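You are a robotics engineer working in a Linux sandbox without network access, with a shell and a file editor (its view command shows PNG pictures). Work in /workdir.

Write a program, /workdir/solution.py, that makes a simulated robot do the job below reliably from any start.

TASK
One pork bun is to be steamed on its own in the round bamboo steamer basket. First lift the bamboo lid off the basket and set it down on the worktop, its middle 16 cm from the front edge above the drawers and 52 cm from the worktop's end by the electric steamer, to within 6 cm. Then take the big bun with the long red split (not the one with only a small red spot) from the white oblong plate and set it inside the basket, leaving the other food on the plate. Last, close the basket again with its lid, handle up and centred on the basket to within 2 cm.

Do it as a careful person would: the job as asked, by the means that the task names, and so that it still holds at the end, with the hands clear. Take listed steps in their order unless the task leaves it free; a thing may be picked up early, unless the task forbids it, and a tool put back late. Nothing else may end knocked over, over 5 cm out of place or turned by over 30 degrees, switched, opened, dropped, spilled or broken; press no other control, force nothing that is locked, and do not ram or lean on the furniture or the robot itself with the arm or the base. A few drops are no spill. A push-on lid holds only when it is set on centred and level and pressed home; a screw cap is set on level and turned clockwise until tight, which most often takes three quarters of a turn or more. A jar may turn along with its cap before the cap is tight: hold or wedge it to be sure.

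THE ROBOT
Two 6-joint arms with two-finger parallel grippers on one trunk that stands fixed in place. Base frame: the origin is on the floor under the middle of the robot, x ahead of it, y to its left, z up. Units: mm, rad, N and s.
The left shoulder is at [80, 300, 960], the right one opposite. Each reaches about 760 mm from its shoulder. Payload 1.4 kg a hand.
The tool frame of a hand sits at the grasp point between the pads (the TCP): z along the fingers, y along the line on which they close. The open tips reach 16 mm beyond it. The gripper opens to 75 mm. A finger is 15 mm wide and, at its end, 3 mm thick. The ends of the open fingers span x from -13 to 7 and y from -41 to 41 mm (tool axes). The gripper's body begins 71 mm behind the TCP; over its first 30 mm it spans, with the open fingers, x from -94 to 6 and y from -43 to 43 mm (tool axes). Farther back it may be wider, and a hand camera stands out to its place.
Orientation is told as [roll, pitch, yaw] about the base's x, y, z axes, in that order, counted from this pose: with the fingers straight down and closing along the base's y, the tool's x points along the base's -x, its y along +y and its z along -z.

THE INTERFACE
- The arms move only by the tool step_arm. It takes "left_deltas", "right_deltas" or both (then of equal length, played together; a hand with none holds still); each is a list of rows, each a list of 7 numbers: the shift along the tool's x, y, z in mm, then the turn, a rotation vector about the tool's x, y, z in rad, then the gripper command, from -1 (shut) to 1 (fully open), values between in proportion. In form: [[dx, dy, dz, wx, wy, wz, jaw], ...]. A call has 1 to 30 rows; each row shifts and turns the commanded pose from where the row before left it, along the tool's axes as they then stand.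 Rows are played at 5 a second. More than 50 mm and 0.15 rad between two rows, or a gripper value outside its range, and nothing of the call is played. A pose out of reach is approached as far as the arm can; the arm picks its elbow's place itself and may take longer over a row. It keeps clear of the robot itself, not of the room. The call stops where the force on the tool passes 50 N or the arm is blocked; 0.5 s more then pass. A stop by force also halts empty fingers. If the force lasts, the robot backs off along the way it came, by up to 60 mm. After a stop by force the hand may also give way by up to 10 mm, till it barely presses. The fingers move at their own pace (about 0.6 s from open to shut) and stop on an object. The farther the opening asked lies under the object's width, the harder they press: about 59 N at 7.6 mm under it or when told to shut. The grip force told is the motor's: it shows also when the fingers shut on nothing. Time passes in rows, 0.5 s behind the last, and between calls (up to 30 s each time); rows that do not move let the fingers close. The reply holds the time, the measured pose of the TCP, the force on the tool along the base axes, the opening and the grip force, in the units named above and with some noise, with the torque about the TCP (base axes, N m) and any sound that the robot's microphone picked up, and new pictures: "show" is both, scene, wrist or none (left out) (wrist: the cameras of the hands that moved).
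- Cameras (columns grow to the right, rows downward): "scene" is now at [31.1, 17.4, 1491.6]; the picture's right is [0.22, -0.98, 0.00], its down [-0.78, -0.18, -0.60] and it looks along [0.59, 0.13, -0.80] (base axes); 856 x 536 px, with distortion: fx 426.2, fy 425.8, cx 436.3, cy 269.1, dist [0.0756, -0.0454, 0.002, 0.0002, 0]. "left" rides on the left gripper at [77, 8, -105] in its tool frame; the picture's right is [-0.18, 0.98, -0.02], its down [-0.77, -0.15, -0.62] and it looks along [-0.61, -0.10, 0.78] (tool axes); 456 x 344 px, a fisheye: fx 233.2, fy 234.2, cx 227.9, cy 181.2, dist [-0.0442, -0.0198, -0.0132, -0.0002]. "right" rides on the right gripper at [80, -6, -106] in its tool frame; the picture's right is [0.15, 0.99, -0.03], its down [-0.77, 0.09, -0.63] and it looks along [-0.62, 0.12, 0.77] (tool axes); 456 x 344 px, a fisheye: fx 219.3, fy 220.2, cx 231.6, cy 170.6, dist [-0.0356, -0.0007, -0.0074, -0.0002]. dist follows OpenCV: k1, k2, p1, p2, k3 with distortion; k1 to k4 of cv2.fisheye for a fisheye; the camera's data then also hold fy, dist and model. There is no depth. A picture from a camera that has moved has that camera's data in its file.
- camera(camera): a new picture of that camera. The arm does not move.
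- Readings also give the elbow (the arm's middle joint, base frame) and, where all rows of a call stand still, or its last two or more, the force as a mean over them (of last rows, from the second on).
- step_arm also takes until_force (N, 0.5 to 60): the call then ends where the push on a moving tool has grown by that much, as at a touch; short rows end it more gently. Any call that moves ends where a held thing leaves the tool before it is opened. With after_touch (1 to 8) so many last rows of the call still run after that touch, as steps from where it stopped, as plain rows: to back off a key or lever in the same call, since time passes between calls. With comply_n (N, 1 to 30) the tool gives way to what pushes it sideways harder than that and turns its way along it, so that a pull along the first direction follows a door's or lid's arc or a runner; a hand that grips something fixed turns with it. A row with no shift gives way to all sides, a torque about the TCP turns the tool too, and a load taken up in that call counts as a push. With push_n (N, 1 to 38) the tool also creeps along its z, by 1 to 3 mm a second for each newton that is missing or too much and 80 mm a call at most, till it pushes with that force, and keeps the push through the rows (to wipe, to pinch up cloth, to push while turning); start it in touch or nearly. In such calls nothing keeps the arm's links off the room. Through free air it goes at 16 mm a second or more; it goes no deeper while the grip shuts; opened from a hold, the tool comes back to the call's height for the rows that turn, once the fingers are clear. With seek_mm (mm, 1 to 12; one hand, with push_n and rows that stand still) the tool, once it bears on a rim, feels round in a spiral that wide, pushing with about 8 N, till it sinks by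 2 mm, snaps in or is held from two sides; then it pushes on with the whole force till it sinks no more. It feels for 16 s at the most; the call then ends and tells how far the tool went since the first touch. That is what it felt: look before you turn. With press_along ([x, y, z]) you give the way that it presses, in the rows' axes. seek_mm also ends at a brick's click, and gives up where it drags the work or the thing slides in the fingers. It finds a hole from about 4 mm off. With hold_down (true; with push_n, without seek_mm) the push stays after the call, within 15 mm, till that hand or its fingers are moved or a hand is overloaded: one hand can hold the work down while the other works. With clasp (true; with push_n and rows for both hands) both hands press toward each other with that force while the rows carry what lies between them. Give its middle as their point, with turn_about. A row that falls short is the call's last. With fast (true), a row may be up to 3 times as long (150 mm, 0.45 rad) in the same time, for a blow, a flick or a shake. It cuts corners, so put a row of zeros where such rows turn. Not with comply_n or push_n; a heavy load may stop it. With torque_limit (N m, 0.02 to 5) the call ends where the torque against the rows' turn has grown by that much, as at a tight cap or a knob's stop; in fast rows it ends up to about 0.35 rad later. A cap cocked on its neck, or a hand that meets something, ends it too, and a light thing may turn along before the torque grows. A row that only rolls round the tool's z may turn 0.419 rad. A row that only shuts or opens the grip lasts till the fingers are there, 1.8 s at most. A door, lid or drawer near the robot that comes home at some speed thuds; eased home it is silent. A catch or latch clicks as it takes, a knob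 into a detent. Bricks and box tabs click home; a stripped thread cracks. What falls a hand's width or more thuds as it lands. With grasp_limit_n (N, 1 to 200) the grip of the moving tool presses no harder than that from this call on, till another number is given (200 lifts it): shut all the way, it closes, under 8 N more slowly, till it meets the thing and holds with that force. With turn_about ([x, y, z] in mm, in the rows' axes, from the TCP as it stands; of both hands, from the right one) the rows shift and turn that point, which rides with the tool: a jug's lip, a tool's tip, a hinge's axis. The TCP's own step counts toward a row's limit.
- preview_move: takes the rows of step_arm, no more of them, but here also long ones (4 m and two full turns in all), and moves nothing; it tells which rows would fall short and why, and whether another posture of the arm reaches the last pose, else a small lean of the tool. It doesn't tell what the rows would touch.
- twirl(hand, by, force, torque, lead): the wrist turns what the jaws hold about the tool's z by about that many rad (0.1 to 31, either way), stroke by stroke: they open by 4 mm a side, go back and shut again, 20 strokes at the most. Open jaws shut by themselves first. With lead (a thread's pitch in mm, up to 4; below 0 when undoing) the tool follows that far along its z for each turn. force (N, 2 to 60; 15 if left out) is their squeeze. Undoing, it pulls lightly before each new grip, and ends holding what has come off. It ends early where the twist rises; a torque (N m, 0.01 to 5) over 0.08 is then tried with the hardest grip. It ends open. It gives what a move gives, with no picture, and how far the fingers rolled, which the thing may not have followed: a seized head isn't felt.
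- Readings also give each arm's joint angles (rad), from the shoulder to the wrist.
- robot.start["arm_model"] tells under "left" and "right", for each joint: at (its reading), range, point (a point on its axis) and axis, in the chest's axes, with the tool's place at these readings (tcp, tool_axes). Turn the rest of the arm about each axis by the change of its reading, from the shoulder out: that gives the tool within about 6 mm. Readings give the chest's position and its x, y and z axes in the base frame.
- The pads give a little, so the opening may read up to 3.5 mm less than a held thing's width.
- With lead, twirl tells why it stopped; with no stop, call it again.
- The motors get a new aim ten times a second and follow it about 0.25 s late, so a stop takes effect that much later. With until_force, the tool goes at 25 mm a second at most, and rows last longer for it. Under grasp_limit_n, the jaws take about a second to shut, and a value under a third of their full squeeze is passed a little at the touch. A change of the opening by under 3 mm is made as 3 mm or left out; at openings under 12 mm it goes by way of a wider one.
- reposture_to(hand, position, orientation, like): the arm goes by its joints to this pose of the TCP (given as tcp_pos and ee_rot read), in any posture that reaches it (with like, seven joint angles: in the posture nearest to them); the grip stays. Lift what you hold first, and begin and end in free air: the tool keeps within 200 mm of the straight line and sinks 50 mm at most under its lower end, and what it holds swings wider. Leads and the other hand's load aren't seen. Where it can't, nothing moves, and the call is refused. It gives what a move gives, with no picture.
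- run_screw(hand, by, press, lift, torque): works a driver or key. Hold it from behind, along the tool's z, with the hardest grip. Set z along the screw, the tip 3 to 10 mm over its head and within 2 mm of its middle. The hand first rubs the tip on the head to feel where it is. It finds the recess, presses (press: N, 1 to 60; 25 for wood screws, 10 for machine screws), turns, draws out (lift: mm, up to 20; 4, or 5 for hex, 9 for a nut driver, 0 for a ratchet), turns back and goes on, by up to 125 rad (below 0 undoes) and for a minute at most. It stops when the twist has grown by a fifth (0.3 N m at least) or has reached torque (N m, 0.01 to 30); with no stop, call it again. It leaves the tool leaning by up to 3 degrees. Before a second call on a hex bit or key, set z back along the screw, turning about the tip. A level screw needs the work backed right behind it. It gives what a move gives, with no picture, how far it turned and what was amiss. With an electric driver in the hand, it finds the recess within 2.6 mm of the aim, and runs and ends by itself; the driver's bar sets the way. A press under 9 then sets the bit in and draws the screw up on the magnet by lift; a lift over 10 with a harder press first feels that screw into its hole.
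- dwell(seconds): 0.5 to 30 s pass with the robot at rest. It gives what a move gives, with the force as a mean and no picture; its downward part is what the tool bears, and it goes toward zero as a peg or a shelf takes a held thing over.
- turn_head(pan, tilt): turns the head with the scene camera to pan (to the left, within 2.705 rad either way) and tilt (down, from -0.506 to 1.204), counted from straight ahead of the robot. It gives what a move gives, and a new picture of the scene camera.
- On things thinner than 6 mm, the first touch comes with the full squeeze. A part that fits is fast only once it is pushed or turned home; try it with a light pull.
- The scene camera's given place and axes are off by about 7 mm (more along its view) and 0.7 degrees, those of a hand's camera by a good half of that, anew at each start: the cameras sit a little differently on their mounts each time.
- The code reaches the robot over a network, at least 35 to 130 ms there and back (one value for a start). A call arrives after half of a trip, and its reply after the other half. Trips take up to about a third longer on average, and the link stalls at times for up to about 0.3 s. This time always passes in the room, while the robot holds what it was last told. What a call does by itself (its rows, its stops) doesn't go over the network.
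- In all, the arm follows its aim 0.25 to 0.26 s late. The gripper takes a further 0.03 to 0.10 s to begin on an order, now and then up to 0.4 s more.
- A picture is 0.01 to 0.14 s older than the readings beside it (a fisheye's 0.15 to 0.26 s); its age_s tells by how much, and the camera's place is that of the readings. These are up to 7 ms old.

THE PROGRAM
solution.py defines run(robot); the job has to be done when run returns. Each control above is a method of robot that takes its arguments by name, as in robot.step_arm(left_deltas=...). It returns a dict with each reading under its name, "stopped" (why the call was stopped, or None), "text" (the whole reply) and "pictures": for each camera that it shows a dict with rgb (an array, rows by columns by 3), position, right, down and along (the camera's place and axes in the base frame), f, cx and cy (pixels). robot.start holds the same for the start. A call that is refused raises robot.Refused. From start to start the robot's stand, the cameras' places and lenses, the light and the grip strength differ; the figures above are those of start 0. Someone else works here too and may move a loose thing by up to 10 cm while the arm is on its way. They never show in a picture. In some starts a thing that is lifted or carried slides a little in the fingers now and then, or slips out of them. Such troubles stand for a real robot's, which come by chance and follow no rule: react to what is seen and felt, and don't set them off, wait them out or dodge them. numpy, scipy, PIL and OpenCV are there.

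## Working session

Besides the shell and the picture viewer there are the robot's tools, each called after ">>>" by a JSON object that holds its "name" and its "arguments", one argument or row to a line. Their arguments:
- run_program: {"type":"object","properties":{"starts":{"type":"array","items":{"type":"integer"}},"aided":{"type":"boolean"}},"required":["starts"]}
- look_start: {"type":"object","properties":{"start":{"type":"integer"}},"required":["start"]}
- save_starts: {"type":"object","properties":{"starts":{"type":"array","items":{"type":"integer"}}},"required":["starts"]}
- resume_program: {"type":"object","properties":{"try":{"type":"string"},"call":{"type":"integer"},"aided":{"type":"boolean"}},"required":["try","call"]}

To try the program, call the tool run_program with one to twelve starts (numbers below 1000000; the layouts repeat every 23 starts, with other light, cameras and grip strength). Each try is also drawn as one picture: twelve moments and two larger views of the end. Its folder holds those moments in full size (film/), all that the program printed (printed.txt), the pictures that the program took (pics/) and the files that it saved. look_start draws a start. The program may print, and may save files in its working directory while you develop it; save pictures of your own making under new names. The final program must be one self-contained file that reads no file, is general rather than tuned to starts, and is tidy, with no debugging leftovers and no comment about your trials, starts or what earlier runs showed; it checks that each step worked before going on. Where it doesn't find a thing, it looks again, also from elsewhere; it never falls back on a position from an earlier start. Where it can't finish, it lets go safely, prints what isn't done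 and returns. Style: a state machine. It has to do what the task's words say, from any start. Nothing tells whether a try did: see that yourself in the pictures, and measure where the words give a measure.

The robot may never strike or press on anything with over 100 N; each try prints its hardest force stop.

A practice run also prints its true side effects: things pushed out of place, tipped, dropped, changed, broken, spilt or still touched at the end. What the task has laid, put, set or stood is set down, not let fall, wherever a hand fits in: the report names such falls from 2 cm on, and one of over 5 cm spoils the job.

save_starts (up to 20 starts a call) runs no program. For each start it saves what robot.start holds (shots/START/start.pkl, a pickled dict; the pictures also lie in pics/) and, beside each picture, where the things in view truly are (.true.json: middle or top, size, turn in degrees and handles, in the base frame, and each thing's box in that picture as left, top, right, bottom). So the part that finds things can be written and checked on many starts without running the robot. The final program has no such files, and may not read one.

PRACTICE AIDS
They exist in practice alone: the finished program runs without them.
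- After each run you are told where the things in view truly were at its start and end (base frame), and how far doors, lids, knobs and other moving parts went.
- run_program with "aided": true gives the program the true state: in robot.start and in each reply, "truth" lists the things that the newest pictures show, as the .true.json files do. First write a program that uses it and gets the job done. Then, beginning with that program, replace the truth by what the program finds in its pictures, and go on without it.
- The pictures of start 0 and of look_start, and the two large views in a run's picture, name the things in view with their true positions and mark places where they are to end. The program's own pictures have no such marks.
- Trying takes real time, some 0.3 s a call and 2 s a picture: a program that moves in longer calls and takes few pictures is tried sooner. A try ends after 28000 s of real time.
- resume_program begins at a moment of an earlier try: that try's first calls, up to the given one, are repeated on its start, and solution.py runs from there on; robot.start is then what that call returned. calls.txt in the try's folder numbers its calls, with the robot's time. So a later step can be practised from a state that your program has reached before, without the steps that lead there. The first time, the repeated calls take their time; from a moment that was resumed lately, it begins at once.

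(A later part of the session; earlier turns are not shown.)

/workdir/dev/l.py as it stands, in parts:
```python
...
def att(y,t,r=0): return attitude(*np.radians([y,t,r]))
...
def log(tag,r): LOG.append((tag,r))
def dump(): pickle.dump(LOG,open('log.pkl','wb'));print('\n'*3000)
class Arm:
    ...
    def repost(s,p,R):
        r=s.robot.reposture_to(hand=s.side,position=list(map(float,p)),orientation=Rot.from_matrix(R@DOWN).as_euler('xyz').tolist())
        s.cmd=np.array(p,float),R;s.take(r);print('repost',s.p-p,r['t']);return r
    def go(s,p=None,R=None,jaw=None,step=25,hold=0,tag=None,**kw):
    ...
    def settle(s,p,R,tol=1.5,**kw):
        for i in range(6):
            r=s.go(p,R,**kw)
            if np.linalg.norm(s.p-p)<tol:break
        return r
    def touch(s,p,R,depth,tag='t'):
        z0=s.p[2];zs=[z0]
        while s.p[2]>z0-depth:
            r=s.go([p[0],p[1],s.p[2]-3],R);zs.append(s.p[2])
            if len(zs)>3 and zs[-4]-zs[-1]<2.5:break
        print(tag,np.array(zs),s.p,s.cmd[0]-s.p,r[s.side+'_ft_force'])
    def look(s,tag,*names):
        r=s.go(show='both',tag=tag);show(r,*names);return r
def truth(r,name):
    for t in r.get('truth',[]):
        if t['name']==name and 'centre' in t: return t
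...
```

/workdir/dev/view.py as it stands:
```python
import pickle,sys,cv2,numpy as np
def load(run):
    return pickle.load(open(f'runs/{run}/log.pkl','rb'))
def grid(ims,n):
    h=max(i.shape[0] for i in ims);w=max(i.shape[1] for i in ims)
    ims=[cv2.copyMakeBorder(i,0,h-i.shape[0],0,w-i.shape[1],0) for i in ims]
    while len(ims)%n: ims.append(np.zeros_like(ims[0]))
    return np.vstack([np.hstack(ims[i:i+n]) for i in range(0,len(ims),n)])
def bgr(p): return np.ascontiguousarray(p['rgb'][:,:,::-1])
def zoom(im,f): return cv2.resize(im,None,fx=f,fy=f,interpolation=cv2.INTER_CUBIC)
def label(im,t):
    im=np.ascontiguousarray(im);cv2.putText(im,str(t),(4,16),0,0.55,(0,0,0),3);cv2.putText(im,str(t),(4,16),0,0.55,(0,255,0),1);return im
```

```bash
cd /workdir && grep -v "^$" runs/008_start0/printed.txt | sed 's/  */ /g' | cut -c1-250
```

```text
up l to [ 307.3 302.6 1004.2] err [-1.1 0.7 -1.5] [-0. 0.4 0.2] lag [ 1. -0.7 1.8] F [-2.8, -0.3, -1.8] w 75.0 0.0 
up r to [ 305.1 -299.1 1003.7] err [-2.2 0.4 -1.4] [ 0.1 0.5 -0. ] lag [ 2.1 -0.4 1.9] F [-4.3, -0.1, -2.6] w 75.0 0.1 
repost [-0.2 -0.2 -2.7] 4.5
repost [-1. 0.3 -0.3] 5.8
every row is in reach
pre r to [ 500. -200. 1030.] err [-0.9 -1.7 -2.4] [-0. 0.4 -0. ] lag [4.4 3. 2.1] F [-5.3, -1.8, -2.3] w 75.0 0.1 
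p1 r to [628.1 -88.2 954.6] err [0.2 0.6 1.6] [-0.1 -0.2 0.1] lag [ 2.1 2. -3. ] F [-3.2, -2.0, 0.3] w 26.7 0.0 
p2 r to [654.9 -86.3 932.1] err [-0.1 0.4 1.8] [-0.1 -0.1 0.1] lag [ 2.9 -0.6 -3.9] F [-6.9, -2.3, 0.4] w 26.7 0.1 
p2 r to [654.9 -86.3 932.1] err [ 0.2 -0.2 -0.4] [0.2 0.1 0.2] lag [ 1.2 -1. -6.4] F [-3.4, -0.6, 0.5] w 26.7 0.0 
p2 r to [674. -85. 916.] err [-1. 2.2 4.2] [ 0. -0.2 0.2] lag [ 1.3 -3.7 -9.6] F [-10.0, -3.4, 1.8] w 26.7 0.1 
p2 r to [674. -85. 916.] err [-0.6 1.4 4.3] [ 0.3 -0.3 0.3] lag [ 1.8 -5. -14.7] F [-4.4, -0.4, 1.8] w 26.7 0.0 
p2 r to [674. -85. 916.] err [-0.1 1.1 4.1] [ 0.2 -0.3 0.1] lag [ 3. -6.4 -16.2] F [-7.2, -2.3, 3.0] w 26.7 0.0 
p2 r to [674. -85. 916.] err [1.5 0.7 3.8] [ 0.3 -0.5 0.1] lag [ 0.4 -7.3 -20.9] F [-10.3, -3.9, 2.6] w 26.7 0.0 
p2 r to [674. -85. 916.] err [1.3 0.8 3.6] [ 0.3 -0.5 0.1] lag [ -3. -7. -26.] F [-5.8, -2.2, 4.3] w 26.5 0.1 
p2 r to [674. -85. 916.] err [1.2 1.1 3.6] [ 0.3 -0.5 0.1] lag [ -5. -7.2 -29.7] F [-2.3, 0.0, 4.5] w 26.5 0.0 
t [919.6 919.4 919.2 919.3] [675. -84.3 919.3] [ -8. -10.3 -36.6] [-0.6, 0.6, 6.0]
p3 r to [675. -84.3 919.3] err [ 0. 0. -0.1] [0. 0. 0.] lag [ -8. -10.3 -36.5] F [-0.5, -0.1, 6.3] w 26.5 0.1 
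 oblong dumpling plate [752.0, -65.0, 914.0] -88.0 0 [902.0, 925.0]
 split pork bun [720.0, -17.0, 925.0] 945.0
p4 r to [677.9 -85.9 919.1] err [0. 0. 0.] [0. 0. 0.] lag [-10.9 -8.7 -36.4] F [-1.3, -0.4, 2.7] w 4.8 18.3 
 oblong dumpling plate [752.0, -65.0, 917.0] -89.0 4 [901.0, 933.0]
 split pork bun [719.0, -17.0, 927.0] 947.0
m r to [617.9 -85.9 921.1] err [ 3.1 -3.1 0.9] [ 0.3 -0.5 -0.8] lag [-3.3 3.5 3.9] F [8.5, 2.5, -0.4] w 5.2 20.1 
p5 r to [621. -89. 922.] err [-0.1 0.1 -0.3] [0. 0. 0.] lag [-3.2 3.4 4.2] F [6.1, 2.1, 0.0] w 5.0 20.1 
 oblong dumpling plate [695.0, -72.0, 914.0] -90.0 0 [902.0, 925.0]
 split pork bun [663.0, -24.0, 925.0] 945.0
m r to [487.9 -85.9 921.1] err [ 5. -7.1 0.3] [ 0.3 -0.6 -2.3] lag [-5.8 7.8 3.5] F [6.1, 0.0, -1.2] w 5.2 20.6 
p6 r to [492.9 -93. 921.4] err [-0.7 -0.3 0. ] [-0. 0.1 0.1] lag [-5.1 8.1 3.5] F [4.7, 0.6, -0.1] w 5.0 20.3 
 oblong dumpling plate [568.0, -78.0, 914.0] -92.0 0 [902.0, 925.0]
 split pork bun [537.0, -28.0, 926.0] 946.0
m r to [ 487.9 -235.9 921.1] err [-2.1 3.5 -1.3] [0.8 0.3 1. ] lag [ 0.2 -4. 3. ] F [2.5, 1.0, -1.1] w 5.0 19.7 
p7 r to [ 485.8 -232.4 919.8] err [ 0. -0.1 0. ] [-0.1 -0. -0.1] lag [ 0.2 -3.9 3. ] F [3.2, 2.0, -0.3] w 5.0 19.7 
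 oblong dumpling plate [559.0, -210.0, 914.0] -88.0 0 [902.0, 925.0]
 split pork bun [525.0, -162.0, 926.0] 946.0
m r to [ 487.9 -425.9 921.1] err [-1.8 5. -1. ] [1.1 0.4 0.7] lag [ 1.6 -5.8 -1.8] F [-2.9, 4.2, 0.3] w 5.0 20.2 
p8 r to [ 486.1 -420.9 920.1] err [0. 0. 0.] [0. 0. 0.] lag [ 1.6 -5.8 -1.8] F [-2.7, 3.6, -0.1] w 5.0 20.2 
 oblong dumpling plate [560.0, -401.0, 914.0] -88.0 0 [902.0, 925.0]
 split pork bun [526.0, -353.0, 926.0] 946.0
m r to [487.9 -85.9 921.1] err [ 2.4 -6.9 0.3] [ 0.2 0.2 -1.1] lag [-2.2 7.6 -3.7] F [-5.4, -5.6, 0.1] w 5.0 19.8 
p9 r to [490.3 -92.8 921.4] err [-0.1 0.1 0. ] [-0.1 -0.1 -0.1] lag [-2.1 7.5 -3.7] F [-3.6, -4.8, 2.0] w 5.0 19.7 
 oblong dumpling plate [565.0, -76.0, 914.0] -90.0 0 [902.0, 925.0]
 split pork bun [533.0, -27.0, 926.0] 946.0
m r to [677.9 -85.9 921.1] err [-4.4 1.6 0. ] [0.1 0.8 0.7] lag [ 4.4 -2.8 -5.4] F [-14.0, -3.5, 0.0] w 5.0 19.4 
p10 r to [673.5 -84.3 921.1] err [0. 0. 0.3] [ 0. -0.1 -0.2] lag [ 4.4 -2.8 -5.7] F [-7.5, -2.5, -0.8] w 5.0 18.9 
 oblong dumpling plate [745.0, -62.0, 914.0] -88.0 0 [902.0, 925.0]
 split pork bun [711.0, -14.0, 925.0] 945.0
p11 r to [672.9 -83.2 922.1] err [0. 0. 0.] [0. 0. 0.] lag [ 5. -3.9 -6.4] F [0.6, 1.6, 0.6] w 18.9 0.0 
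 oblong dumpling plate [745.0, -62.0, 914.0] -88.0 0 [902.0, 925.0]
 split pork bun [711.0, -14.0, 925.0] 945.0
p12 r to [627.8 -88.7 956.5] err [ 0. 0. -0.1] [ 0.1 0. -0. ] lag [-2.2 2.4 7.7] F [3.3, 0.2, -0.8] w 18.9 0.1 
 oblong dumpling plate [745.0, -62.0, 914.0] -88.0 0 [902.0, 925.0]
 split pork bun [711.0, -14.0, 925.0] 945.0
pre r to [ 400. -450. 1030.] err [-0.8 -1.5 -0.6] [ 0. 0.2 -0.1] lag [-0.3 1.6 6.3] F [-2.2, 3.1, -4.2] w 18.9 0.0 
lid0 l to [ 400. 300. 1080.] err [-0.3 0.5 -0.5] [-0.1 0. -0. ] lag [ 1.8 -0.9 -3.5] F [2.0, 1.3, 3.1] w 75.0 0.1 
lid2 l to [ 520. 127. 1060.] err [-1.1 -0.2 -2. ] [-0.1 0.2 0.1] lag [ 1.6 -1. -1. ] F [-7.4, 4.3, -4.4] w 75.0 0.0 
l1 l to [ 541. 127. 1040.] err [ 0.6 -0.7 2. ] [-0.3 -0.3 0. ] lag [ 4.2 -0.4 -1.1] F [2.0, -2.4, 1.5] w 75.0 0.0 
l1 l to [ 541. 127. 1040.] err [-0.5 -0.5 -2.1] [ 0.1 0.2 -0. ] lag [ 1.1 2.5 -5.3] F [-1.9, 0.6, -0.2] w 75.0 0.0 
l1 l to [ 541. 127. 1040.] err [-0.8 1.1 -2.1] [ 0.2 0.5 -0. ] lag [1.3 1.3 4. ] F [1.5, -2.0, -0.1] w 75.0 0.1 
l1 l to [ 541. 127. 1040.] err [-0.1 0. -0.7] [0.1 0.1 0. ] lag [ 1.9 -0.6 8.6] F [-2.6, 0.6, -3.0] w 75.0 0.0 
t [1039.3 1037.7 1034.2 1032.1 1031. 1030.7 1030.7] [ 542.4 125.6 1030.7] [ -3.4 0.7 -15.4] [3.5, -0.6, 5.1]
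l2 l to [ 542.4 125.6 1030.7] err [ 0.6 0.4 -0.1] [-0.1 -0.1 0. ] lag [ -4. 0.3 -15.3] F [1.1, -0.9, 3.3] w 75.0 0.1 
 bamboo basket lid [529.0, 148.0, 991.0] -96.0 0 [966.0, 1017.0]
 bamboo steamer [528.0, 151.0, 938.0] -97.0 0 [902.0, 974.0]
l3 l to [ 543.2 125.7 1030.4] err [0. 0. 0.] [0. 0. 0.] lag [ -4.2 0.6 -15.1] F [-0.8, 0.6, 1.5] w 0.0 33.5 
 bamboo basket lid [529.0, 148.0, 991.0] -96.0 0 [966.0, 1017.0]
 bamboo steamer [528.0, 151.0, 938.0] -97.0 0 [902.0, 974.0]
m l to [ 543.2 125.7 1060.4] err [-1.8 0.2 -5.2] [ 0.2 1. -0.1] lag [ 2.1 -1.6 -2.5] F [-7.8, 3.3, -4.3] w 0.0 33.8 
l4 l to [ 541.4 125.9 1055.2] err [ 0. -0.1 0.2] [0. 0. 0.] lag [ 2.1 -1.5 -2.7] F [-4.4, 3.0, -3.6] w 0.0 34.1 
 bamboo basket lid [529.0, 148.0, 991.0] -96.0 0 [966.0, 1017.0]
 bamboo steamer [528.0, 151.0, 938.0] -97.0 0 [902.0, 974.0]
m l to [ 460. -70. 1055.4] err [-0.7 1.3 -0.1] [0.2 0.3 0.3] lag [-0.6 -3.4 -3.9] F [-5.4, 4.0, -3.2] w 0.0 34.0 
l5 l to [ 459.3 -68.7 1055.3] err [0. 0. 0.1] [0. 0. 0.] lag [-0.6 -3.4 -4. ] F [-3.7, 4.4, -3.7] w 0.0 33.7 
 bamboo basket lid [529.0, 148.0, 991.0] -96.0 0 [966.0, 1017.0]
 bamboo steamer [528.0, 151.0, 938.0] -97.0 0 [902.0, 974.0]
m l to [ 480. -100. 985.] err [0.7 0.5 0.1] [ 0.1 -0. -0. ] lag [-1.2 -1.6 -7.8] F [0.5, -1.3, 3.9] w 0.0 34.3 
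m l to [ 515. -130. 980.] err [-1.3 -0.4 0.1] [-0.2 -0.1 0.1] lag [ 2. 1.5 -5. ] F [-10.1, 8.6, -4.0] w 0.0 33.9 
l6 l to [ 513.7 -130.4 980.1] err [0. 0. 0.2] [0. 0. 0.] lag [ 2. 1.5 -5.2] F [-5.7, 5.7, -2.1] w 0.0 33.9 
 bamboo basket lid [529.0, 148.0, 991.0] -96.0 0 [966.0, 1017.0]
 bamboo steamer [528.0, 151.0, 938.0] -97.0 0 [902.0, 974.0]
t [980.3 975.7 969.3 965.4 962.1 956.2 951.6 948. 945.1 937.5] [ 513.5 -129.6 937.5] [2.9 0.9 6. ] [-4.1, 4.5, -2.2]
l7 l to [ 513.5 -129.6 937.5] err [0.3 0.3 0.3] [-0.1 -0.1 0.1] lag [2.6 0.6 5.7] F [0.3, -1.1, -0.6] w 0.0 34.5 
 bamboo basket lid [529.0, 148.0, 991.0] -96.0 0 [966.0, 1017.0]
 bamboo steamer [528.0, 151.0, 938.0] -97.0 0 [902.0, 974.0]
m l to [ 480. -100. 995.] err [-0.4 0.7 -3.1] [0.2 0.3 0.1] lag [-2.6 1. 4.9] F [6.5, -4.4, -1.5] w 0.0 34.1 
m l to [ 460. -70. 1055.4] err [-1.2 0.3 -0.4] [-0.2 0.1 0.1] lag [0.7 1.6 7.9] F [-1.3, 0.9, -3.2] w 0.0 34.0 
m l to [ 543.2 125.7 1055.4] err [-2.1 1.2 -0.2] [-0.1 -0. -0.1] lag [ 3.3 0.7 -3.3] F [-1.5, 0.1, -1.2] w 0.0 33.7 
m l to [ 543.2 125.7 1055.4] err [ 0.3 -0.5 -3. ] [ 0.2 0.4 -0. ] lag [ 2.1 0.2 -0.8] F [-4.6, 2.2, -3.3] w 0.0 34.1 
m l to [ 543.2 125.7 1055.4] err [ 0.8 -0.1 -1.8] [ 0. 0.2 -0. ] lag [-0.6 1.4 7.7] F [0.3, -0.3, -1.4] w 0.0 33.6 
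m l to [ 543.2 125.7 1055.4] err [-0.9 -0.3 1.2] [-0.1 -0.1 0.1] lag [-0.8 1.6 4.7] F [5.9, -2.9, 2.7] w 0.0 34.1 
m l to [ 543.2 125.7 1055.4] err [-0.6 -0.1 -0.7] [0. 0. 0.] lag [ 2.5 0.2 -1.4] F [-5.3, 3.5, -4.1] w 0.0 34.3 
l9 l to [ 542.6 125.6 1054.7] err [0.1 0.3 0.1] [-0.1 -0. -0.1] lag [ 2.4 -0.1 -1.5] F [-2.9, 1.5, -1.7] w 0.0 33.9 
 bamboo basket lid [529.0, 148.0, 991.0] -96.0 0 [966.0, 1017.0]
 bamboo steamer [528.0, 151.0, 938.0] -97.0 0 [902.0, 974.0]
t [1054.8 1051.1 1047.5 1043.1 1038.6 1032.9 1031.5 1031.4 1030.5] [ 544.9 125.1 1030.5] [ -4.5 2.4 -11.2] [-2.4, 0.9, 0.0]
l10 l to [ 544.9 125.1 1030.5] err [0. 0. 0.1] [0. 0. 0.] lag [ -4.5 2.4 -11.3] F [-1.8, 0.8, 0.1] w 0.0 33.6 
 bamboo basket lid [529.0, 148.0, 991.0] -96.0 0 [966.0, 1017.0]
 bamboo steamer [528.0, 151.0, 938.0] -97.0 0 [902.0, 974.0]
l12 l to [ 524.6 125.8 1074. ] err [-0.1 -0.2 0.1] [ 0. -0.1 -0. ] lag [-1.8 0.1 8.4] F [0.1, 0.3, -2.6] w 74.5 0.0 
 bamboo basket lid [529.0, 148.0, 991.0] -96.0 0 [966.0, 1017.0]
 bamboo steamer [528.0, 151.0, 938.0] -97.0 0 [902.0, 974.0]
```

```bash
cd /workdir && cat > dev/e3.py <<'E'
def run(robot):
  try:
    L=Arm(robot,'left');R=Arm(robot,'right')
    L.go(L.p+[0,0,120])
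    R.go(R.p+[0,0,120])
    L.repost([250,520,1030],att(30,10))
    R.repost([250,-520,1030],att(-30,10))
    r=robot.turn_head(pan=0.0,tilt=0.8);log('head',r)
    R.go([500,-200,1030],att(5,50,0))
    A=att(4,50,90);z=A[:,2];G=np.array([674,-85,921.])
    R.go(G-60*z,A,jaw=-0.3)
    R.go(G,A,step=5)
    R.touch(G,A,20)
    r=R.go(R.p+[0,0,2],jaw=-1,hold=5,grasp_limit_n=20);R.look('p4',P,B);G=R.p.copy()
    for i,d in enumerate(([-40,-45,0],[-165,-50,0],[-195,-340,0])):
        r=R.go(G+d,A,step=10);R.look(f'p{5+i}',P,K)
    r=R.go(jaw=-0.5,hold=3)
    r=R.go(R.p-80*z,A,step=10);r=R.look('p12',P,B)
    R.go([330,-450,1030],att(0,30,0),jaw=1)
    L.go([400,300,1080],att(0,45))
    A=att(0,50)
    L.go([520,127,1060],A)
    L.go([541,127,1040],A,step=8)
    L.touch([541,127],A,30)
    r=L.go(jaw=-1,hold=5,grasp_limit_n=30);L.look('l3',D);p0=L.p.copy();R0=L.R.copy()
    r=L.go(L.p+[0,0,30],step=6,tag='m');L.look('l4',D)
    r=L.go([460,-70,p0[2]+30],att(-40,50),step=15,tag='m');L.look('l5',D,K)
    r=L.go([480,-100,995],att(-40,50),step=10,tag='m')
    r=L.go([510,-125,985],att(-42,50),step=10,tag='m');L.look('l6',D)
    L.touch([510,-125],att(-42,50),40);L.look('l7',D);p1=L.p.copy();R1=L.R.copy()
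    r=L.go(jaw=1,hold=3);L.go([480,-100,1010],R1,step=10);L.look('l8',D)
    L.go([400,0,1060],att(-30,45));L.go([250,520,1030],att(30,10));r=L.look('open',D,B,P)
    b=np.array(truth(r,B)['centre'])+[0,0,-6];A=att(0,40);z=A[:,2]
    R.go(b-100*z,A);R.look('b1')
    R.go(b-45*z,A,step=10);R.look('b2')
    R.go(b,A,step=5,tag='m');R.look('b3',B)
    R.go(jaw=-1,hold=8,grasp_limit_n=4);R.look('b4',B)
    R.go(b+[0,0,50],A,step=6);R.look('b5',B)
    R.go([480,-100,1015],att(30,48),step=15);R.look('b6',B)
    A=att(42,54)
    R.go([520,107,1005],A,step=15);R.look('b7',B)
    A=att(42,47)
    R.go([525,111,950],A,step=6);R.look('b8',B)
    R.touch([525,111],A,40);R.look('b9',B,K)
    R.go(jaw=1,hold=3);R.go([520,107,1005],att(42,54),step=8);R.look('b10',B,K)
    R.go([430,-100,1030],att(30,48));R.go([250,-520,1030],att(-30,10));R.look('b11',B,K)
    L.go([400,0,1060],att(-30,45));L.go([480,-100,1010],R1);L.go(p1+[0,0,8],R1,step=8);L.touch(p1,R1,30)
    r=L.go(jaw=-1,hold=5,grasp_limit_n=30);L.look('l81',D)
    r=L.go([480,-100,1000],att(-40,50),step=10)
    r=L.go([460,-70,p0[2]+30],att(-40,50),step=15)
    r=L.settle(p0+[0,0,25],R0,step=15);L.look('l9',D,K)
    L.touch(p0,R0,40);L.look('l10',D,K)
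    r=L.go(jaw=1,hold=3)
    r=L.go(L.p+[-20,0,45],step=6);L.look('l12',D,K)
  finally:
    dump()
E
cat dev/l.py dev/e3.py > solution.py
```

```text
(no output)
```

>>> {"name": "run_program", "arguments": {
  "starts": [0],
  "aided": true
}}

```text
start 0: the program ran to its end; ended at 189 s after 121 calls; force stops 0; side effects: dumpling plate was pushed out of place; bamboo steamer was pushed out of place; bamboo steamer lid was dragged, not carried; picture: runs/009_start0/film.png
truly, at the start (base frame, mm): bamboo basket lid middle [542.0, 127.0, 991.0], turned -90.0 degrees; front worktop strip top [514.0, -453.0, 902.0], turned -90.0 degrees; split pork bun middle [720.0, -17.0, 925.0]; bamboo steamer middle [542.0, 127.0, 938.0], turned -90.0 degrees; top middle unit pan drawer middle [624.0, -455.0, 772.0], slid to 0.0 (shut 0.0, open 475.0); top left unit drawer middle [630.0, 95.0, 772.0], slid to 0.0 (shut 0.0, open 475.0); steamer timer knob middle [724.0, 250.0, 975.0], turned to 0.0 degrees (shut 0.0, open 270.0); keep-warm button middle [731.0, 197.0, 957.0], slid to -0.0 (shut 0.0, open 2.0); shumai dumpling middle [720.0, -131.0, 920.0]
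truly, at the end (base frame, mm): bamboo basket lid middle [574.0, 265.0, 991.0], turned -92.0 degrees; front worktop strip top [514.0, -453.0, 902.0], turned -90.0 degrees; split pork bun middle [521.0, 109.0, 919.0]; bamboo steamer middle [574.0, 260.0, 938.0], turned -92.0 degrees; start button middle [730.0, 163.0, 957.0], slid to -0.0 (shut 0.0, open 2.0); steamer timer knob middle [724.0, 250.0, 975.0], turned to 0.0 degrees (shut 0.0, open 270.0); top left unit drawer middle [630.0, 95.0, 772.0], slid to 0.0 (shut 0.0, open 475.0); shumai dumpling middle [525.0, -467.0, 920.0]; shumai dumpling middle [526.0, -426.0, 920.0]; shumai dumpling middle [554.0, -475.0, 919.0]; shumai dumpling middle [557.0, -438.0, 921.0]; shumai dumpling middle [550.0, -405.0, 920.0]; baking paper middle [555.0, -423.0, 909.0], its own corners [[501.0, -346.0, 910.0], [505.0, -501.0, 914.0], [610.0, -499.0, 913.0], [607.0, -343.0, 909.0]], 100% lying open; left browning dial middle [845.0, -18.0, 1010.0], turned to 48.0 degrees (shut 0.0, open 240.0); oblong dumpling plate middle [555.0, -399.0, 914.0], turned -88.0 degrees; left reheat button middle [850.0, -8.0, 954.0], slid to -0.0 (shut 0.0, open 2.0)
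truly, parts that move: top middle unit pan drawer slides from 0 (shut) to 475 (open) mm: 0 at the start, 0 to 0 on the way, 0 at the end; top left unit drawer slides from 0 (shut) to 475 (open) mm: 0 at the start, 0 to 0 on the way, 0 at the end; steamer timer knob turns from 0 (shut) to 270 (open) degrees: 0 at the start, 0 to 0 on the way, 0 at the end; keep-warm button slides from 0 (shut) to 2 (open) mm: -0 at the start, -0 to -0 on the way, -0 at the end; start button slides from 0 (shut) to 2 (open) mm: -0 at the start, -0 to -0 on the way, -0 at the end; left stop button slides from 0 (shut) to 2 (open) mm: -0 at the start, -0 to -0 on the way, -0 at the end; right stop button slides from 0 (shut) to 2 (open) mm: -0 at the start, -0 to -0 on the way, -0 at the end; left browning dial turns from 0 (shut) to 240 (open) degrees: 48 at the start, 48 to 48 on the way, 48 at the end
```

```bash
cd /workdir && grep -v "^$" runs/009_start0/printed.txt | sed 's/  */ /g; /^[lbpo][0-9p]/s/ err.*lag/ lag/' | cut -c1-200
```

```text
repost [-0.2 -0.2 -2.7] 4.5
repost [-1. 0.3 -0.3] 5.8
t [920.6 920.5 920.4 920.1] [674.8 -84.4 920.1] [ -3.3 -5.2 -19.1] [0.0, 0.0, 3.1]
p4 r to [677.1 -86.5 923.6] lag [-1. -1.7 -0.3] F [-0.2, 0.3, 1.2] w 4.8 18.9 
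 oblong dumpling plate [752.0, -65.0, 914.0] -89.0 0 [902.0, 925.0]
 split pork bun [720.0, -17.0, 925.0] 945.0
p5 r to [ 638.6 -127.4 923.5] lag [-1.6 -5. 4.9] F [6.6, 2.8, -0.5] w 4.8 18.3 
 oblong dumpling plate [713.0, -104.0, 914.0] -88.0 0 [902.0, 925.0]
 bamboo steamer [542.0, 127.0, 938.0] -90.0 0 [902.0, 974.0]
p6 r to [ 513. -138.4 922.7] lag [-1.5 2.4 4.8] F [4.3, 1.2, -0.7] w 4.8 18.6 
 oblong dumpling plate [589.0, -119.0, 914.0] -89.0 0 [902.0, 925.0]
 bamboo steamer [542.0, 127.0, 938.0] -90.0 0 [902.0, 974.0]
p7 r to [ 480.2 -420.7 921.6] lag [ 1.6 -6.4 -0.7] F [-1.7, 2.1, 1.5] w 4.8 18.2 
 oblong dumpling plate [555.0, -399.0, 914.0] -88.0 0 [902.0, 925.0]
 bamboo steamer [542.0, 127.0, 938.0] -90.0 0 [902.0, 974.0]
p12 r to [ 418.9 -424.8 972.4] lag [-3.4 1.3 1.3] F [2.9, -0.6, 0.0] w 18.9 0.2 
 oblong dumpling plate [555.0, -399.0, 914.0] -88.0 0 [902.0, 925.0]
 split pork bun [522.0, -352.0, 925.0] 945.0
t [1041.6 1037.3 1034.2 1031.1 1030.8 1030. 1029.6] [ 543.4 126.1 1029.6] [ -5.7 2.3 -11.4] [-2.8, 0.7, -0.6]
l3 l to [ 545.6 126.7 1031.7] lag [ -7.9 1.7 -13.5] F [-0.3, -0.4, 0.0] w 0.0 30.9 
 bamboo basket lid [540.0, 124.0, 991.0] -91.0 0 [966.0, 1017.0]
m l to [ 545.6 126.7 1061.7] err [-0.1 -0.7 -1.7] [-0.1 0.5 -0.1] lag [-0.7 -0.8 -3.2] F [-6.8, 3.2, -5.0] w 0.0 31.5 
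l4 l to [ 545.5 126. 1060. ] lag [-0.7 -0.8 -3.3] F [-4.3, 2.4, -3.3] w 0.0 32.1 
 bamboo basket lid [540.0, 125.0, 991.0] -91.0 0 [966.0, 1017.0]
m l to [ 460. -70. 1061.7] err [ 1.4 1.4 -0.7] [0.1 0.3 0. ] lag [-2.7 -3.5 -3.4] F [-6.0, 5.8, -4.4] w 0.0 31.5 
l5 l to [ 461.4 -68.6 1061. ] lag [-2.7 -3.5 -3.5] F [-4.4, 4.6, -2.8] w 0.0 31.8 
 bamboo basket lid [540.0, 125.0, 991.0] -91.0 0 [966.0, 1017.0]
 bamboo steamer [542.0, 127.0, 938.0] -90.0 0 [902.0, 974.0]
m l to [ 480. -100. 995.] err [-0.8 -0.2 -0.5] [ 0.1 0.1 -0.3] lag [-1.1 -2.6 -7.2] F [1.8, -0.8, 2.9] w 0.0 31.5 
m l to [ 510. -125. 985.] err [-0.3 0.3 -0.8] [-0.1 -0.1 0. ] lag [ 1. 0.8 -4.1] F [-7.7, 6.2, -3.4] w 0.0 31.5 
l6 l to [ 509.7 -124.7 984.2] lag [ 1. 0.8 -4.2] F [-6.0, 5.5, -2.7] w 0.0 32.1 
 bamboo basket lid [540.0, 125.0, 991.0] -91.0 0 [966.0, 1017.0]
t [984.3 979.4 970.8 961.9 959.4 955.8 950.4 948.1 942.8] [ 510.1 -124.9 942.8] [-0.3 -0.2 -5.4] [-3.9, 3.2, 0.0]
l7 l to [ 510.1 -124.9 942.8] lag [ 0.2 0.3 -5.6] F [1.5, -0.1, 1.2] w 0.0 32.0 
 bamboo basket lid [540.0, 125.0, 991.0] -91.0 0 [966.0, 1017.0]
l8 l to [ 480.3 -99.3 1005.5] lag [-3.5 0.3 7.5] F [5.7, -3.5, 0.9] w 74.8 0.0 
 bamboo basket lid [540.0, 125.0, 991.0] -91.0 0 [966.0, 1017.0]
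open l to [ 249.7 519.9 1029.6] lag [-1.2 1.5 -0.7] F [-1.5, -2.3, -2.7] w 74.8 0.2 
 bamboo basket lid [540.0, 125.0, 991.0] -91.0 0 [966.0, 1017.0]
 split pork bun [522.0, -352.0, 925.0] 945.0
 oblong dumpling plate [555.0, -399.0, 914.0] -88.0 0 [902.0, 925.0]
b1 r to [ 458.5 -350.9 992.8] lag [ 3. -1.3 2.1] F [-2.6, 1.0, -2.1] w 75.0 0.1 
b2 r to [ 493.4 -352.8 953.8] lag [ 2.9 1.2 -1.5] F [-1.8, -0.5, -0.3] w 75.0 0.0 
m r to [ 522. -352. 919.] err [ 2. -0.2 3.2] [-0.1 -0.7 0.2] lag [ 1.6 1.3 -4.4] F [-5.5, -0.3, -0.1] w 75.0 0.1 
b3 r to [ 524. -352.2 922.2] lag [ 1.7 1.3 -4.4] F [-4.1, 0.2, -0.2] w 75.0 0.2 
 split pork bun [525.0, -352.0, 925.0] 946.0
b4 r to [ 525.2 -352. 922.2] lag [ 0.4 1.1 -4.4] F [-4.0, 0.0, 0.6] w 27.5 2.8 
 split pork bun [524.0, -354.0, 926.0] 949.0
b5 r to [ 519.2 -351.9 966.2] lag [ 2.6 -0.3 9.4] F [0.5, 0.3, -0.8] w 23.9 2.9 
 split pork bun [519.0, -353.0, 969.0] 992.0
b6 r to [ 479.1 -98.9 1013.8] lag [3.8 1. 0.1] F [-4.2, -2.4, -2.1] w 23.7 2.9 
 split pork bun [478.0, -98.0, 1017.0] 1041.0
b7 r to [ 521.3 101.7 1005.3] lag [-2.1 5.1 -5.1] F [-5.2, -5.0, -1.9] w 23.7 3.2 
 split pork bun [520.0, 102.0, 1006.0] 1031.0
b8 r to [528.5 114.5 976.2] lag [ -7.2 -0.1 -31.1] F [-5.4, -4.9, 1.5] w 23.7 2.5 
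 split pork bun [528.0, 114.0, 978.0] 1003.0
t [976.2 965.3 955. 951. 946.3 937.1 932. ] [524. 109.6 932. ] [1.6 1.4 5.4] [4.5, 3.2, 1.4]
b9 r to [524. 109.6 932. ] lag [1.7 1.4 5.4] F [3.5, 3.3, -0.3] w 23.7 2.2 
 split pork bun [522.0, 110.0, 931.0] 956.0
 bamboo steamer [571.0, 227.0, 938.0] -92.0 0 [902.0, 974.0]
b10 r to [ 520.7 108.4 1001.5] lag [-0.7 -0.3 9.2] F [1.5, 0.4, -1.4] w 74.5 0.0 
 split pork bun [521.0, 109.0, 919.0] 941.0
 bamboo steamer [571.0, 227.0, 938.0] -92.0 0 [902.0, 974.0]
b11 r to [ 248.1 -518. 1028.9] lag [ 0.7 -3.1 0.1] F [-1.9, 2.8, -2.6] w 74.5 0.2 
 split pork bun [521.0, 109.0, 919.0] 941.0
 bamboo steamer [571.0, 227.0, 938.0] -92.0 0 [902.0, 974.0]
t [951.2 948.7 941.1 938.9 935.3 934.5 931.4 930.7 930.4 930.2] [ 509.3 -125.9 930.2] [ 0.5 2.2 -15.8] [-1.3, 0.9, 5.1]
l81 l to [ 512.6 -124.3 929.5] lag [ -2.8 0.6 -15.1] F [-1.9, -0.2, 3.6] w 0.0 45.6 
 bamboo basket lid [571.0, 231.0, 991.0] -92.0 0 [966.0, 1017.0]
l9 l to [ 545.7 125.5 1057.1] lag [ 1.2 2.8 -4. ] F [-3.9, 1.8, -2.1] w 0.0 45.1 
 bamboo basket lid [571.0, 231.0, 991.0] -92.0 0 [966.0, 1017.0]
 bamboo steamer [571.0, 227.0, 938.0] -92.0 0 [902.0, 974.0]
t [1057.2 1054.2 1049.8 1045.7 1043. 1038.2 1035.3 1033.7 1029.4 1025.8 1023. 1020.8 1019.7 1017.9 1012.3] [ 545.7 126.4 1012.3] [-0.6 1.1 1.4] [5.6, -3.4, 2.2]
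l10 l to [ 545.7 126.4 1012.3] lag [-0.6 1.1 1.7] F [2.3, -1.9, 2.2] w 0.0 45.8 
 bamboo basket lid [571.0, 231.0, 991.0] -92.0 0 [966.0, 1017.0]
 bamboo steamer [571.0, 227.0, 938.0] -92.0 0 [902.0, 974.0]
l12 l to [ 527.3 123.4 1055.8] lag [-2.7 -0.9 9.6] F [-0.1, 0.0, -3.5] w 75.0 0.2 
 bamboo basket lid [574.0, 265.0, 991.0] -92.0 0 [966.0, 1017.0]
 bamboo steamer [574.0, 260.0, 938.0] -92.0 0 [902.0, 974.0]
```

```bash
cd /workdir && python3 -c "
import sys;sys.path.insert(0,'dev')
from view import *
L=dict((t,r) for t,r in load('009_start0') if r['pictures'])
M=dict((t,r) for t,r in load('004_start0') if r['pictures'])
f=lambda r,c,t:label(zoom(bgr(r['pictures'][c])[::-1,::-1][130:260,135:315],2.5),t)
cv2.imwrite('tmp/b.png',grid([f(M['lid4'],'left','open'),f(M['lidside'],'right','side')]+[f(L[t],c,t) for t,c in (('l3','left'),('l4','left'),('b2','right'),('b3','right'),('b4','right'),('b5','right'))],4))
"
```

```text
(no output)
```

View /workdir/tmp/b.png

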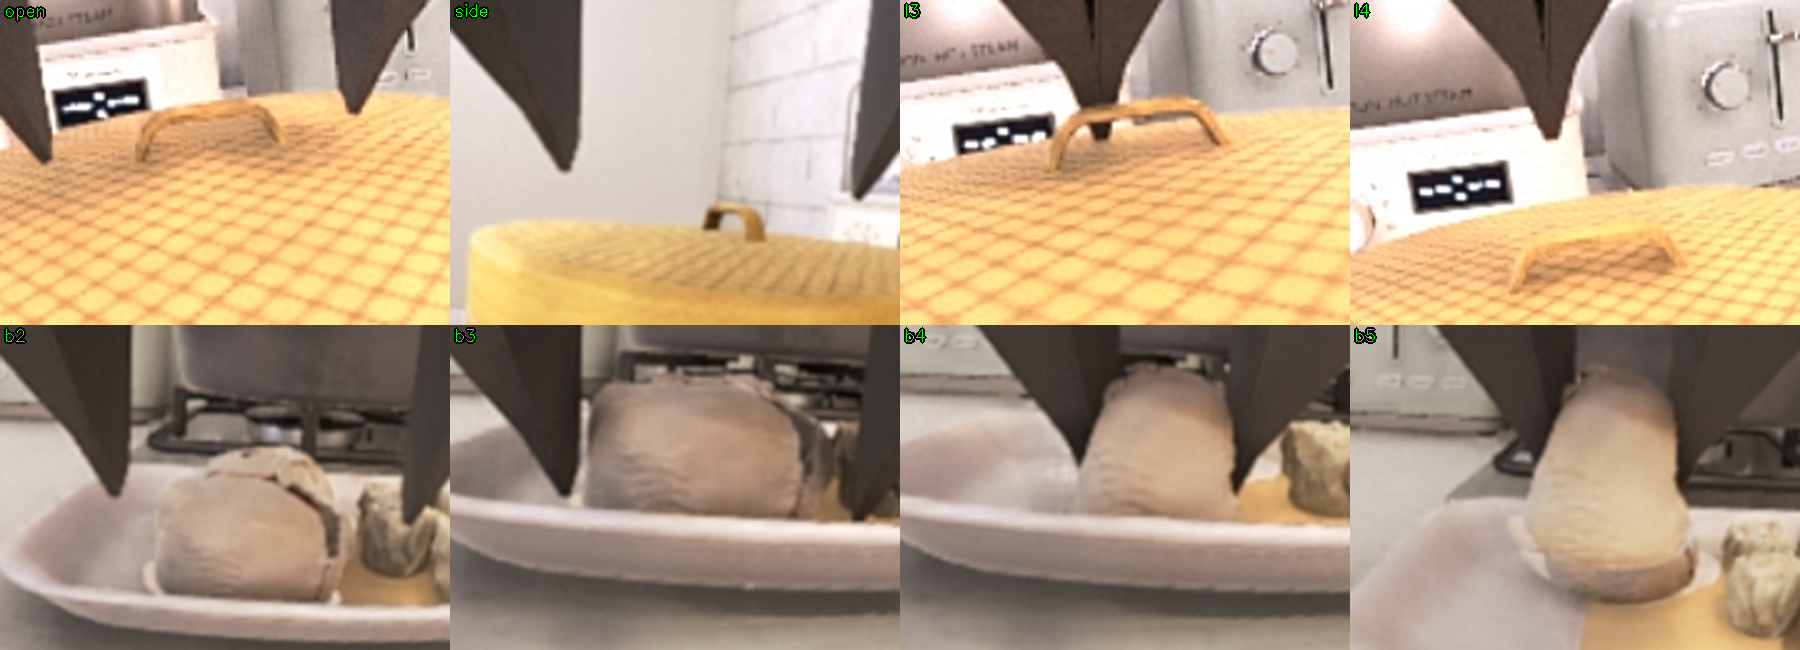

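```bash
cd /workdir && cat > dev/e3.py <<'E'
def run(robot):
  try:
    L=Arm(robot,'left');R=Arm(robot,'right')
    L.go(L.p+[0,0,120])
    L.repost([250,520,1030],att(30,10))
    r=robot.turn_head(pan=0.0,tilt=0.8);log('head',r)
    L.go([400,300,1080],att(0,45))
    for dx,yaw,tilt,f in ((-2,0,50,30),(-6,0,50,30),(-10,0,50,30),(-14,0,50,30),(-18,0,50,30),(-8,0,50,15),(-8,0,50,60),(-10,0,60,30),(-5,0,40,30),(-8,-15,50,30),(-8,-30,50,30)):
        t=truth(r,D);c=np.array(t['centre']);A=att(t['yaw']+90+yaw,tilt);p=c+Rot.from_euler('z',yaw,degrees=True).apply([dx,0,0]);p[2]=1038
        print('=====',dx,yaw,tilt,f)
        L.go(p+[-20,0,20],A)
        L.go(p,A,step=8)
        L.touch(p,A,30)
        L.go(L.p+[0,0,1],jaw=-1,hold=5,grasp_limit_n=f);p0=L.p.copy();print('w',L.last['left_grip_width'])
        L.go(L.p+[0,0,30],A,step=6,hold=5);L.look(f'h{dx}_{yaw}_{tilt}_{f}',D)
        L.go(p0+[0,0,12],A,step=6)
        L.touch(p0,A,20)
        L.go(jaw=1,hold=3)
        L.go(L.p+[-20,0,30],A,step=10);r=L.look('after',D,K)
  finally:
    dump()
E
cat dev/l.py dev/e3.py > solution.py
```

```text
(no output)
```

>>> {"name": "run_program", "arguments": {
  "starts": [0],
  "aided": true
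}}

```text
start 0: the program crashed; ended at 187 s after 164 calls; force stops 0; side effects: bamboo steamer lid is still touched; picture: runs/010_start0/film.png
truly, at the start (base frame, mm): bamboo basket lid middle [542.0, 127.0, 991.0], turned -90.0 degrees; front worktop strip top [514.0, -453.0, 902.0], turned -90.0 degrees; split pork bun middle [720.0, -17.0, 925.0]; bamboo steamer middle [542.0, 127.0, 938.0], turned -90.0 degrees; top middle unit pan drawer middle [624.0, -455.0, 772.0], slid to 0.0 (shut 0.0, open 475.0); top left unit drawer middle [630.0, 95.0, 772.0], slid to 0.0 (shut 0.0, open 475.0); steamer timer knob middle [724.0, 250.0, 975.0], turned to 0.0 degrees (shut 0.0, open 270.0); keep-warm button middle [731.0, 197.0, 957.0], slid to -0.0 (shut 0.0, open 2.0); shumai dumpling middle [720.0, -131.0, 920.0]
truly, at the end (base frame, mm): bamboo basket lid middle [557.0, 144.0, 991.0], turned -85.0 degrees; front worktop strip top [514.0, -453.0, 902.0], turned -90.0 degrees; split pork bun middle [720.0, -17.0, 925.0]; bamboo steamer middle [559.0, 142.0, 938.0], turned -90.0 degrees; start button middle [730.0, 162.0, 957.0], slid to -0.0 (shut 0.0, open 2.0); top left unit drawer middle [630.0, 95.0, 772.0], slid to 0.0 (shut 0.0, open 475.0); round pork bun middle [778.0, -19.0, 924.0]; shumai dumpling middle [720.0, -90.0, 920.0]; shumai dumpling middle [744.0, -69.0, 920.0]; oblong dumpling plate middle [752.0, -65.0, 914.0], turned -88.0 degrees; baking paper middle [750.0, -87.0, 909.0], its own corners [[695.0, -11.0, 911.0], [700.0, -166.0, 914.0], [805.0, -164.0, 911.0], [801.0, -8.0, 909.0]], 100% lying open; shumai dumpling middle [751.0, -103.0, 921.0]; shumai dumpling middle [783.0, -74.0, 918.0]; shumai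 dumpling middle [720.0, -131.0, 920.0]; left browning dial middle [845.0, -18.0, 1010.0], turned to 48.0 degrees (shut 0.0, open 240.0); steaming tray middle [882.0, 211.0, 1030.0], turned -91.0 degrees
truly, parts that move: top middle unit pan drawer slides from 0 (shut) to 475 (open) mm: 0 at the start, 0 to 0 on the way, 0 at the end; top left unit drawer slides from 0 (shut) to 475 (open) mm: 0 at the start, 0 to 0 on the way, 0 at the end; steamer timer knob turns from 0 (shut) to 270 (open) degrees: 0 at the start, 0 to 0 on the way, 0 at the end; keep-warm button slides from 0 (shut) to 2 (open) mm: -0 at the start, -0 to -0 on the way, -0 at the end; start button slides from 0 (shut) to 2 (open) mm: -0 at the start, -0 to -0 on the way, -0 at the end; left browning dial turns from 0 (shut) to 240 (open) degrees: 48 at the start, 48 to 48 on the way, 48 at the end









































































































































































































































































































































































































































































































































































































































































































































































































































































































































































































































































































































































































































































































































































































































































































































































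






































































































































































































































































































Traceback (most recent call last):
  File "solution.py", line 97, in run
    L.go(p+[-20,0,20],A)
    ~~~~^^^^^^^^^^^^^^^^
  File "solution.py", line 59, in go
    r=s.robot.step_arm(**{s.side+'_deltas':rows[i:i+30]},**kw)
Refused: row 1 steps farther than a row can; nothing moved
```

```bash
cd /workdir && grep -v "^$" runs/010_start0/printed.txt | grep -v "^after"| sed 's/  */ /g; s/ err.*lag/ lag/; s/bamboo//; s/^t \[[^]]*\]/t/' | cut -c1-200;  python3 -c "
import sys;sys.path.insert(0,'dev')
from view import *
f=lambda r,c,t:label(zoom(bgr(r['pictures'][c])[::-1,::-1][140:220,160:290],2.5),t)
cv2.imwrite('tmp/b.png',grid([f(r,'left',t) for t,r in load('010_start0') if t and t[:2]=='h-'],4))
"
```

```text
repost [-1.2 -0.3 -1.1] 2.9
===== -2 0 50 30
t [ 542.4 126.6 1029.9] [ -6.7 2.8 -10.2] [3.7, -2.0, 2.9]
w 30.4
h-2_0_50_30 l to [ 541.7 126.5 1061.1] lag [ 1.2 -0.4 -2.3] F [-3.9, 2.5, -2.6] w 0.0 26.6 
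  basket lid [539.0, 129.0, 991.0] -91.0 0 [966.0, 1017.0]
t [ 544. 124.7 1031.4] [ -2.9 0.8 -14.7] [-6.0, 2.5, 0.0]
  basket lid [539.0, 129.0, 991.0] -91.0 0 [966.0, 1017.0]
  steamer [542.0, 127.0, 938.0] -91.0 0 [902.0, 974.0]
===== -6 0 50 30
t [ 533.8 128.9 1029.6] [-3.3 1.1 -7.9] [-1.4, -0.1, 0.6]
None l to [ 533.8 128.9 1030.6] lag [0. 0. 0.] F [0.2, 0.5, 0.7] w 15.3 0.1 stopped in row 6 (left hand): the held thing left the tool; the commanded pose is now the measured one 
w 15.3
None l to [ 536.9 126.2 1066.7] lag [0. 0. 0.] F [1.3, 0.1, 0.3] w 0.0 26.0 stopped in row 1 (left hand): the held thing left the tool; the commanded pose is now the measured one 
h-6_0_50_30 l to [ 536.7 126.7 1038.9] lag [ 0. -0.1 0.1] F [0.1, 0.7, 0.9] w 0.0 25.8 
  basket lid [537.0, 129.0, 991.0] -91.0 0 [966.0, 1017.0]
t [ 539.3 126.2 1035.1] [ -6.2 2.4 -12.6] [1.2, -0.3, 2.6]
  basket lid [537.0, 129.0, 991.0] -91.0 0 [966.0, 1017.0]
  steamer [540.0, 129.0, 938.0] -91.0 0 [902.0, 974.0]
===== -10 0 50 30
t [ 528.9 129. 1029.7] [ -5.9 0.2 -10.4] [0.9, -1.0, 2.5]
w 37.2
None l to [ 529.4 127.7 1064.2] lag [0. 0. 0.] F [5.3, -3.3, 3.1] w 9.7 0.1 stopped in row 2 (left hand): the held thing left the tool; the commanded pose is now the measured one 
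h-10_0_50_30 l to [ 534.2 127.7 1042.9] lag [1.3 0.9 2.4] F [-2.0, 0.4, -1.4] w 0.0 39.6 
  basket lid [537.0, 131.0, 991.0] -91.0 0 [966.0, 1017.0]
t [ 532.4 127.7 1040.1] [ -6.5 4.1 -12.4] [0.0, 0.4, 1.2]
  basket lid [536.0, 132.0, 991.0] -90.0 0 [966.0, 1017.0]
  steamer [539.0, 131.0, 938.0] -91.0 0 [902.0, 974.0]
===== -14 0 50 30
t [ 523.8 132.3 1029.7] [ -3.6 4.5 -10.5] [3.9, -1.7, 3.9]
w 0.0
h-14_0_50_30 l to [ 518.7 133.4 1056.3] lag [3.8 1.1 0.9] F [-5.4, 2.6, -2.4] w 0.0 32.7 
  basket lid [544.0, 135.0, 991.0] -90.0 0 [966.0, 1017.0]
t [ 523.4 131.4 1030.6] [ -5.4 3.4 -12.5] [1.9, 0.0, 2.5]
  basket lid [547.0, 133.0, 991.0] -89.0 0 [966.0, 1017.0]
  steamer [544.0, 132.0, 938.0] -91.0 0 [902.0, 974.0]
===== -18 0 50 30
t [ 529.2 132.3 1029.3] [-0.3 2.3 -8. ] [-4.4, 1.6, 0.0]
w 30.0
h-18_0_50_30 l to [ 526.2 130.6 1053.8] lag [3.2 0.6 2. ] F [-2.9, 2.9, -3.1] w 0.0 32.7 
  basket lid [550.0, 136.0, 991.0] -90.0 0 [966.0, 1017.0]
t [ 530.3 130.8 1030.5] [ -0.4 0.7 -11.9] [3.8, -2.3, 5.8]
  basket lid [553.0, 137.0, 991.0] -89.0 0 [966.0, 1017.0]
  steamer [551.0, 134.0, 938.0] -91.0 0 [902.0, 974.0]
===== -8 0 50 15
t [ 547.5 136.4 1030.2] [-3.2 3.4 -9.8] [5.2, -2.7, 4.7]
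w 48.1
h-8_0_50_15 l to [ 543.7 137.1 1055.4] lag [ 2.9 2.1 -0.3] F [-4.1, 2.4, -2.4] w 0.6 0.0 
  basket lid [552.0, 140.0, 991.0] -90.0 0 [966.0, 1017.0]
t [ 546.5 134.2 1039.6] [ -6.3 3.9 -17.6] [0.2, -0.3, 3.1]
  basket lid [551.0, 141.0, 991.0] -90.0 0 [966.0, 1017.0]
  steamer [551.0, 137.0, 938.0] -91.0 0 [902.0, 974.0]
===== -8 0 50 60
t [ 544. 140.9 1029.2] [ -3.1 2.4 -11.2] [-0.5, -0.7, 1.9]
w 0.0
h-8_0_50_60 l to [ 546.1 141. 1060.1] lag [ 2.3 -0.5 0.1] F [-4.4, 2.1, -2.2] w 0.0 43.4 
  basket lid [546.0, 140.0, 991.0] -89.0 0 [966.0, 1017.0]
t [ 549.6 140.4 1033.5] [ -5.7 3.9 -15.1] [2.7, -2.5, 4.6]
  basket lid [546.0, 140.0, 991.0] -89.0 0 [966.0, 1017.0]
  steamer [549.0, 139.0, 938.0] -91.0 0 [902.0, 974.0]
===== -10 0 60 30
t [ 538.1 138.8 1029.2] [ -1. -0.1 -13.7] [1.5, 0.9, 3.4]
w 15.5
h-10_0_60_30 l to [ 539.2 136.5 1050.5] lag [ 5.6 -0.5 1.1] F [-4.2, 1.9, -2.0] w 0.0 20.2 
  basket lid [545.0, 136.0, 991.0] -89.0 0 [966.0, 1017.0]
t [ 550.4 133.8 1032.5] [ -0.7 1. -14.5] [0.9, -2.2, 1.5]
  basket lid [545.0, 142.0, 991.0] -88.0 0 [966.0, 1017.0]
  steamer [547.0, 140.0, 938.0] -91.0 0 [902.0, 974.0]
===== -5 0 40 30
t [ 535.1 143.9 1027.6] [ 0.7 4.5 -21.3] [-6.4, 2.9, 1.2]
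w 0.0
h-5_0_40_30 l to [ 537.8 144.6 1039.4] lag [4.8 1. 0.2] F [-4.7, 1.5, -2.2] w 0.0 16.8 
  basket lid [562.0, 141.0, 991.0] -86.0 0 [966.0, 1017.0]
t [ 555.9 139.8 1039.2] [ -6.9 2. -18.6] [-2.1, -0.1, 3.0]
  basket lid [557.0, 144.0, 991.0] -85.0 0 [966.0, 1017.0]
  steamer [559.0, 142.0, 938.0] -90.0 0 [902.0, 974.0]
===== -8 -15 50 30
Traceback (most recent call last):
 File "solution.py", line 97, in run
 L.go(p+[-20,0,20],A)
 ~~~~^^^^^^^^^^^^^^^^
 File "solution.py", line 59, in go
 r=s.robot.step_arm(**{s.side+'_deltas':rows[i:i+30]},**kw)
Refused: row 1 steps farther than a row can; nothing moved
```

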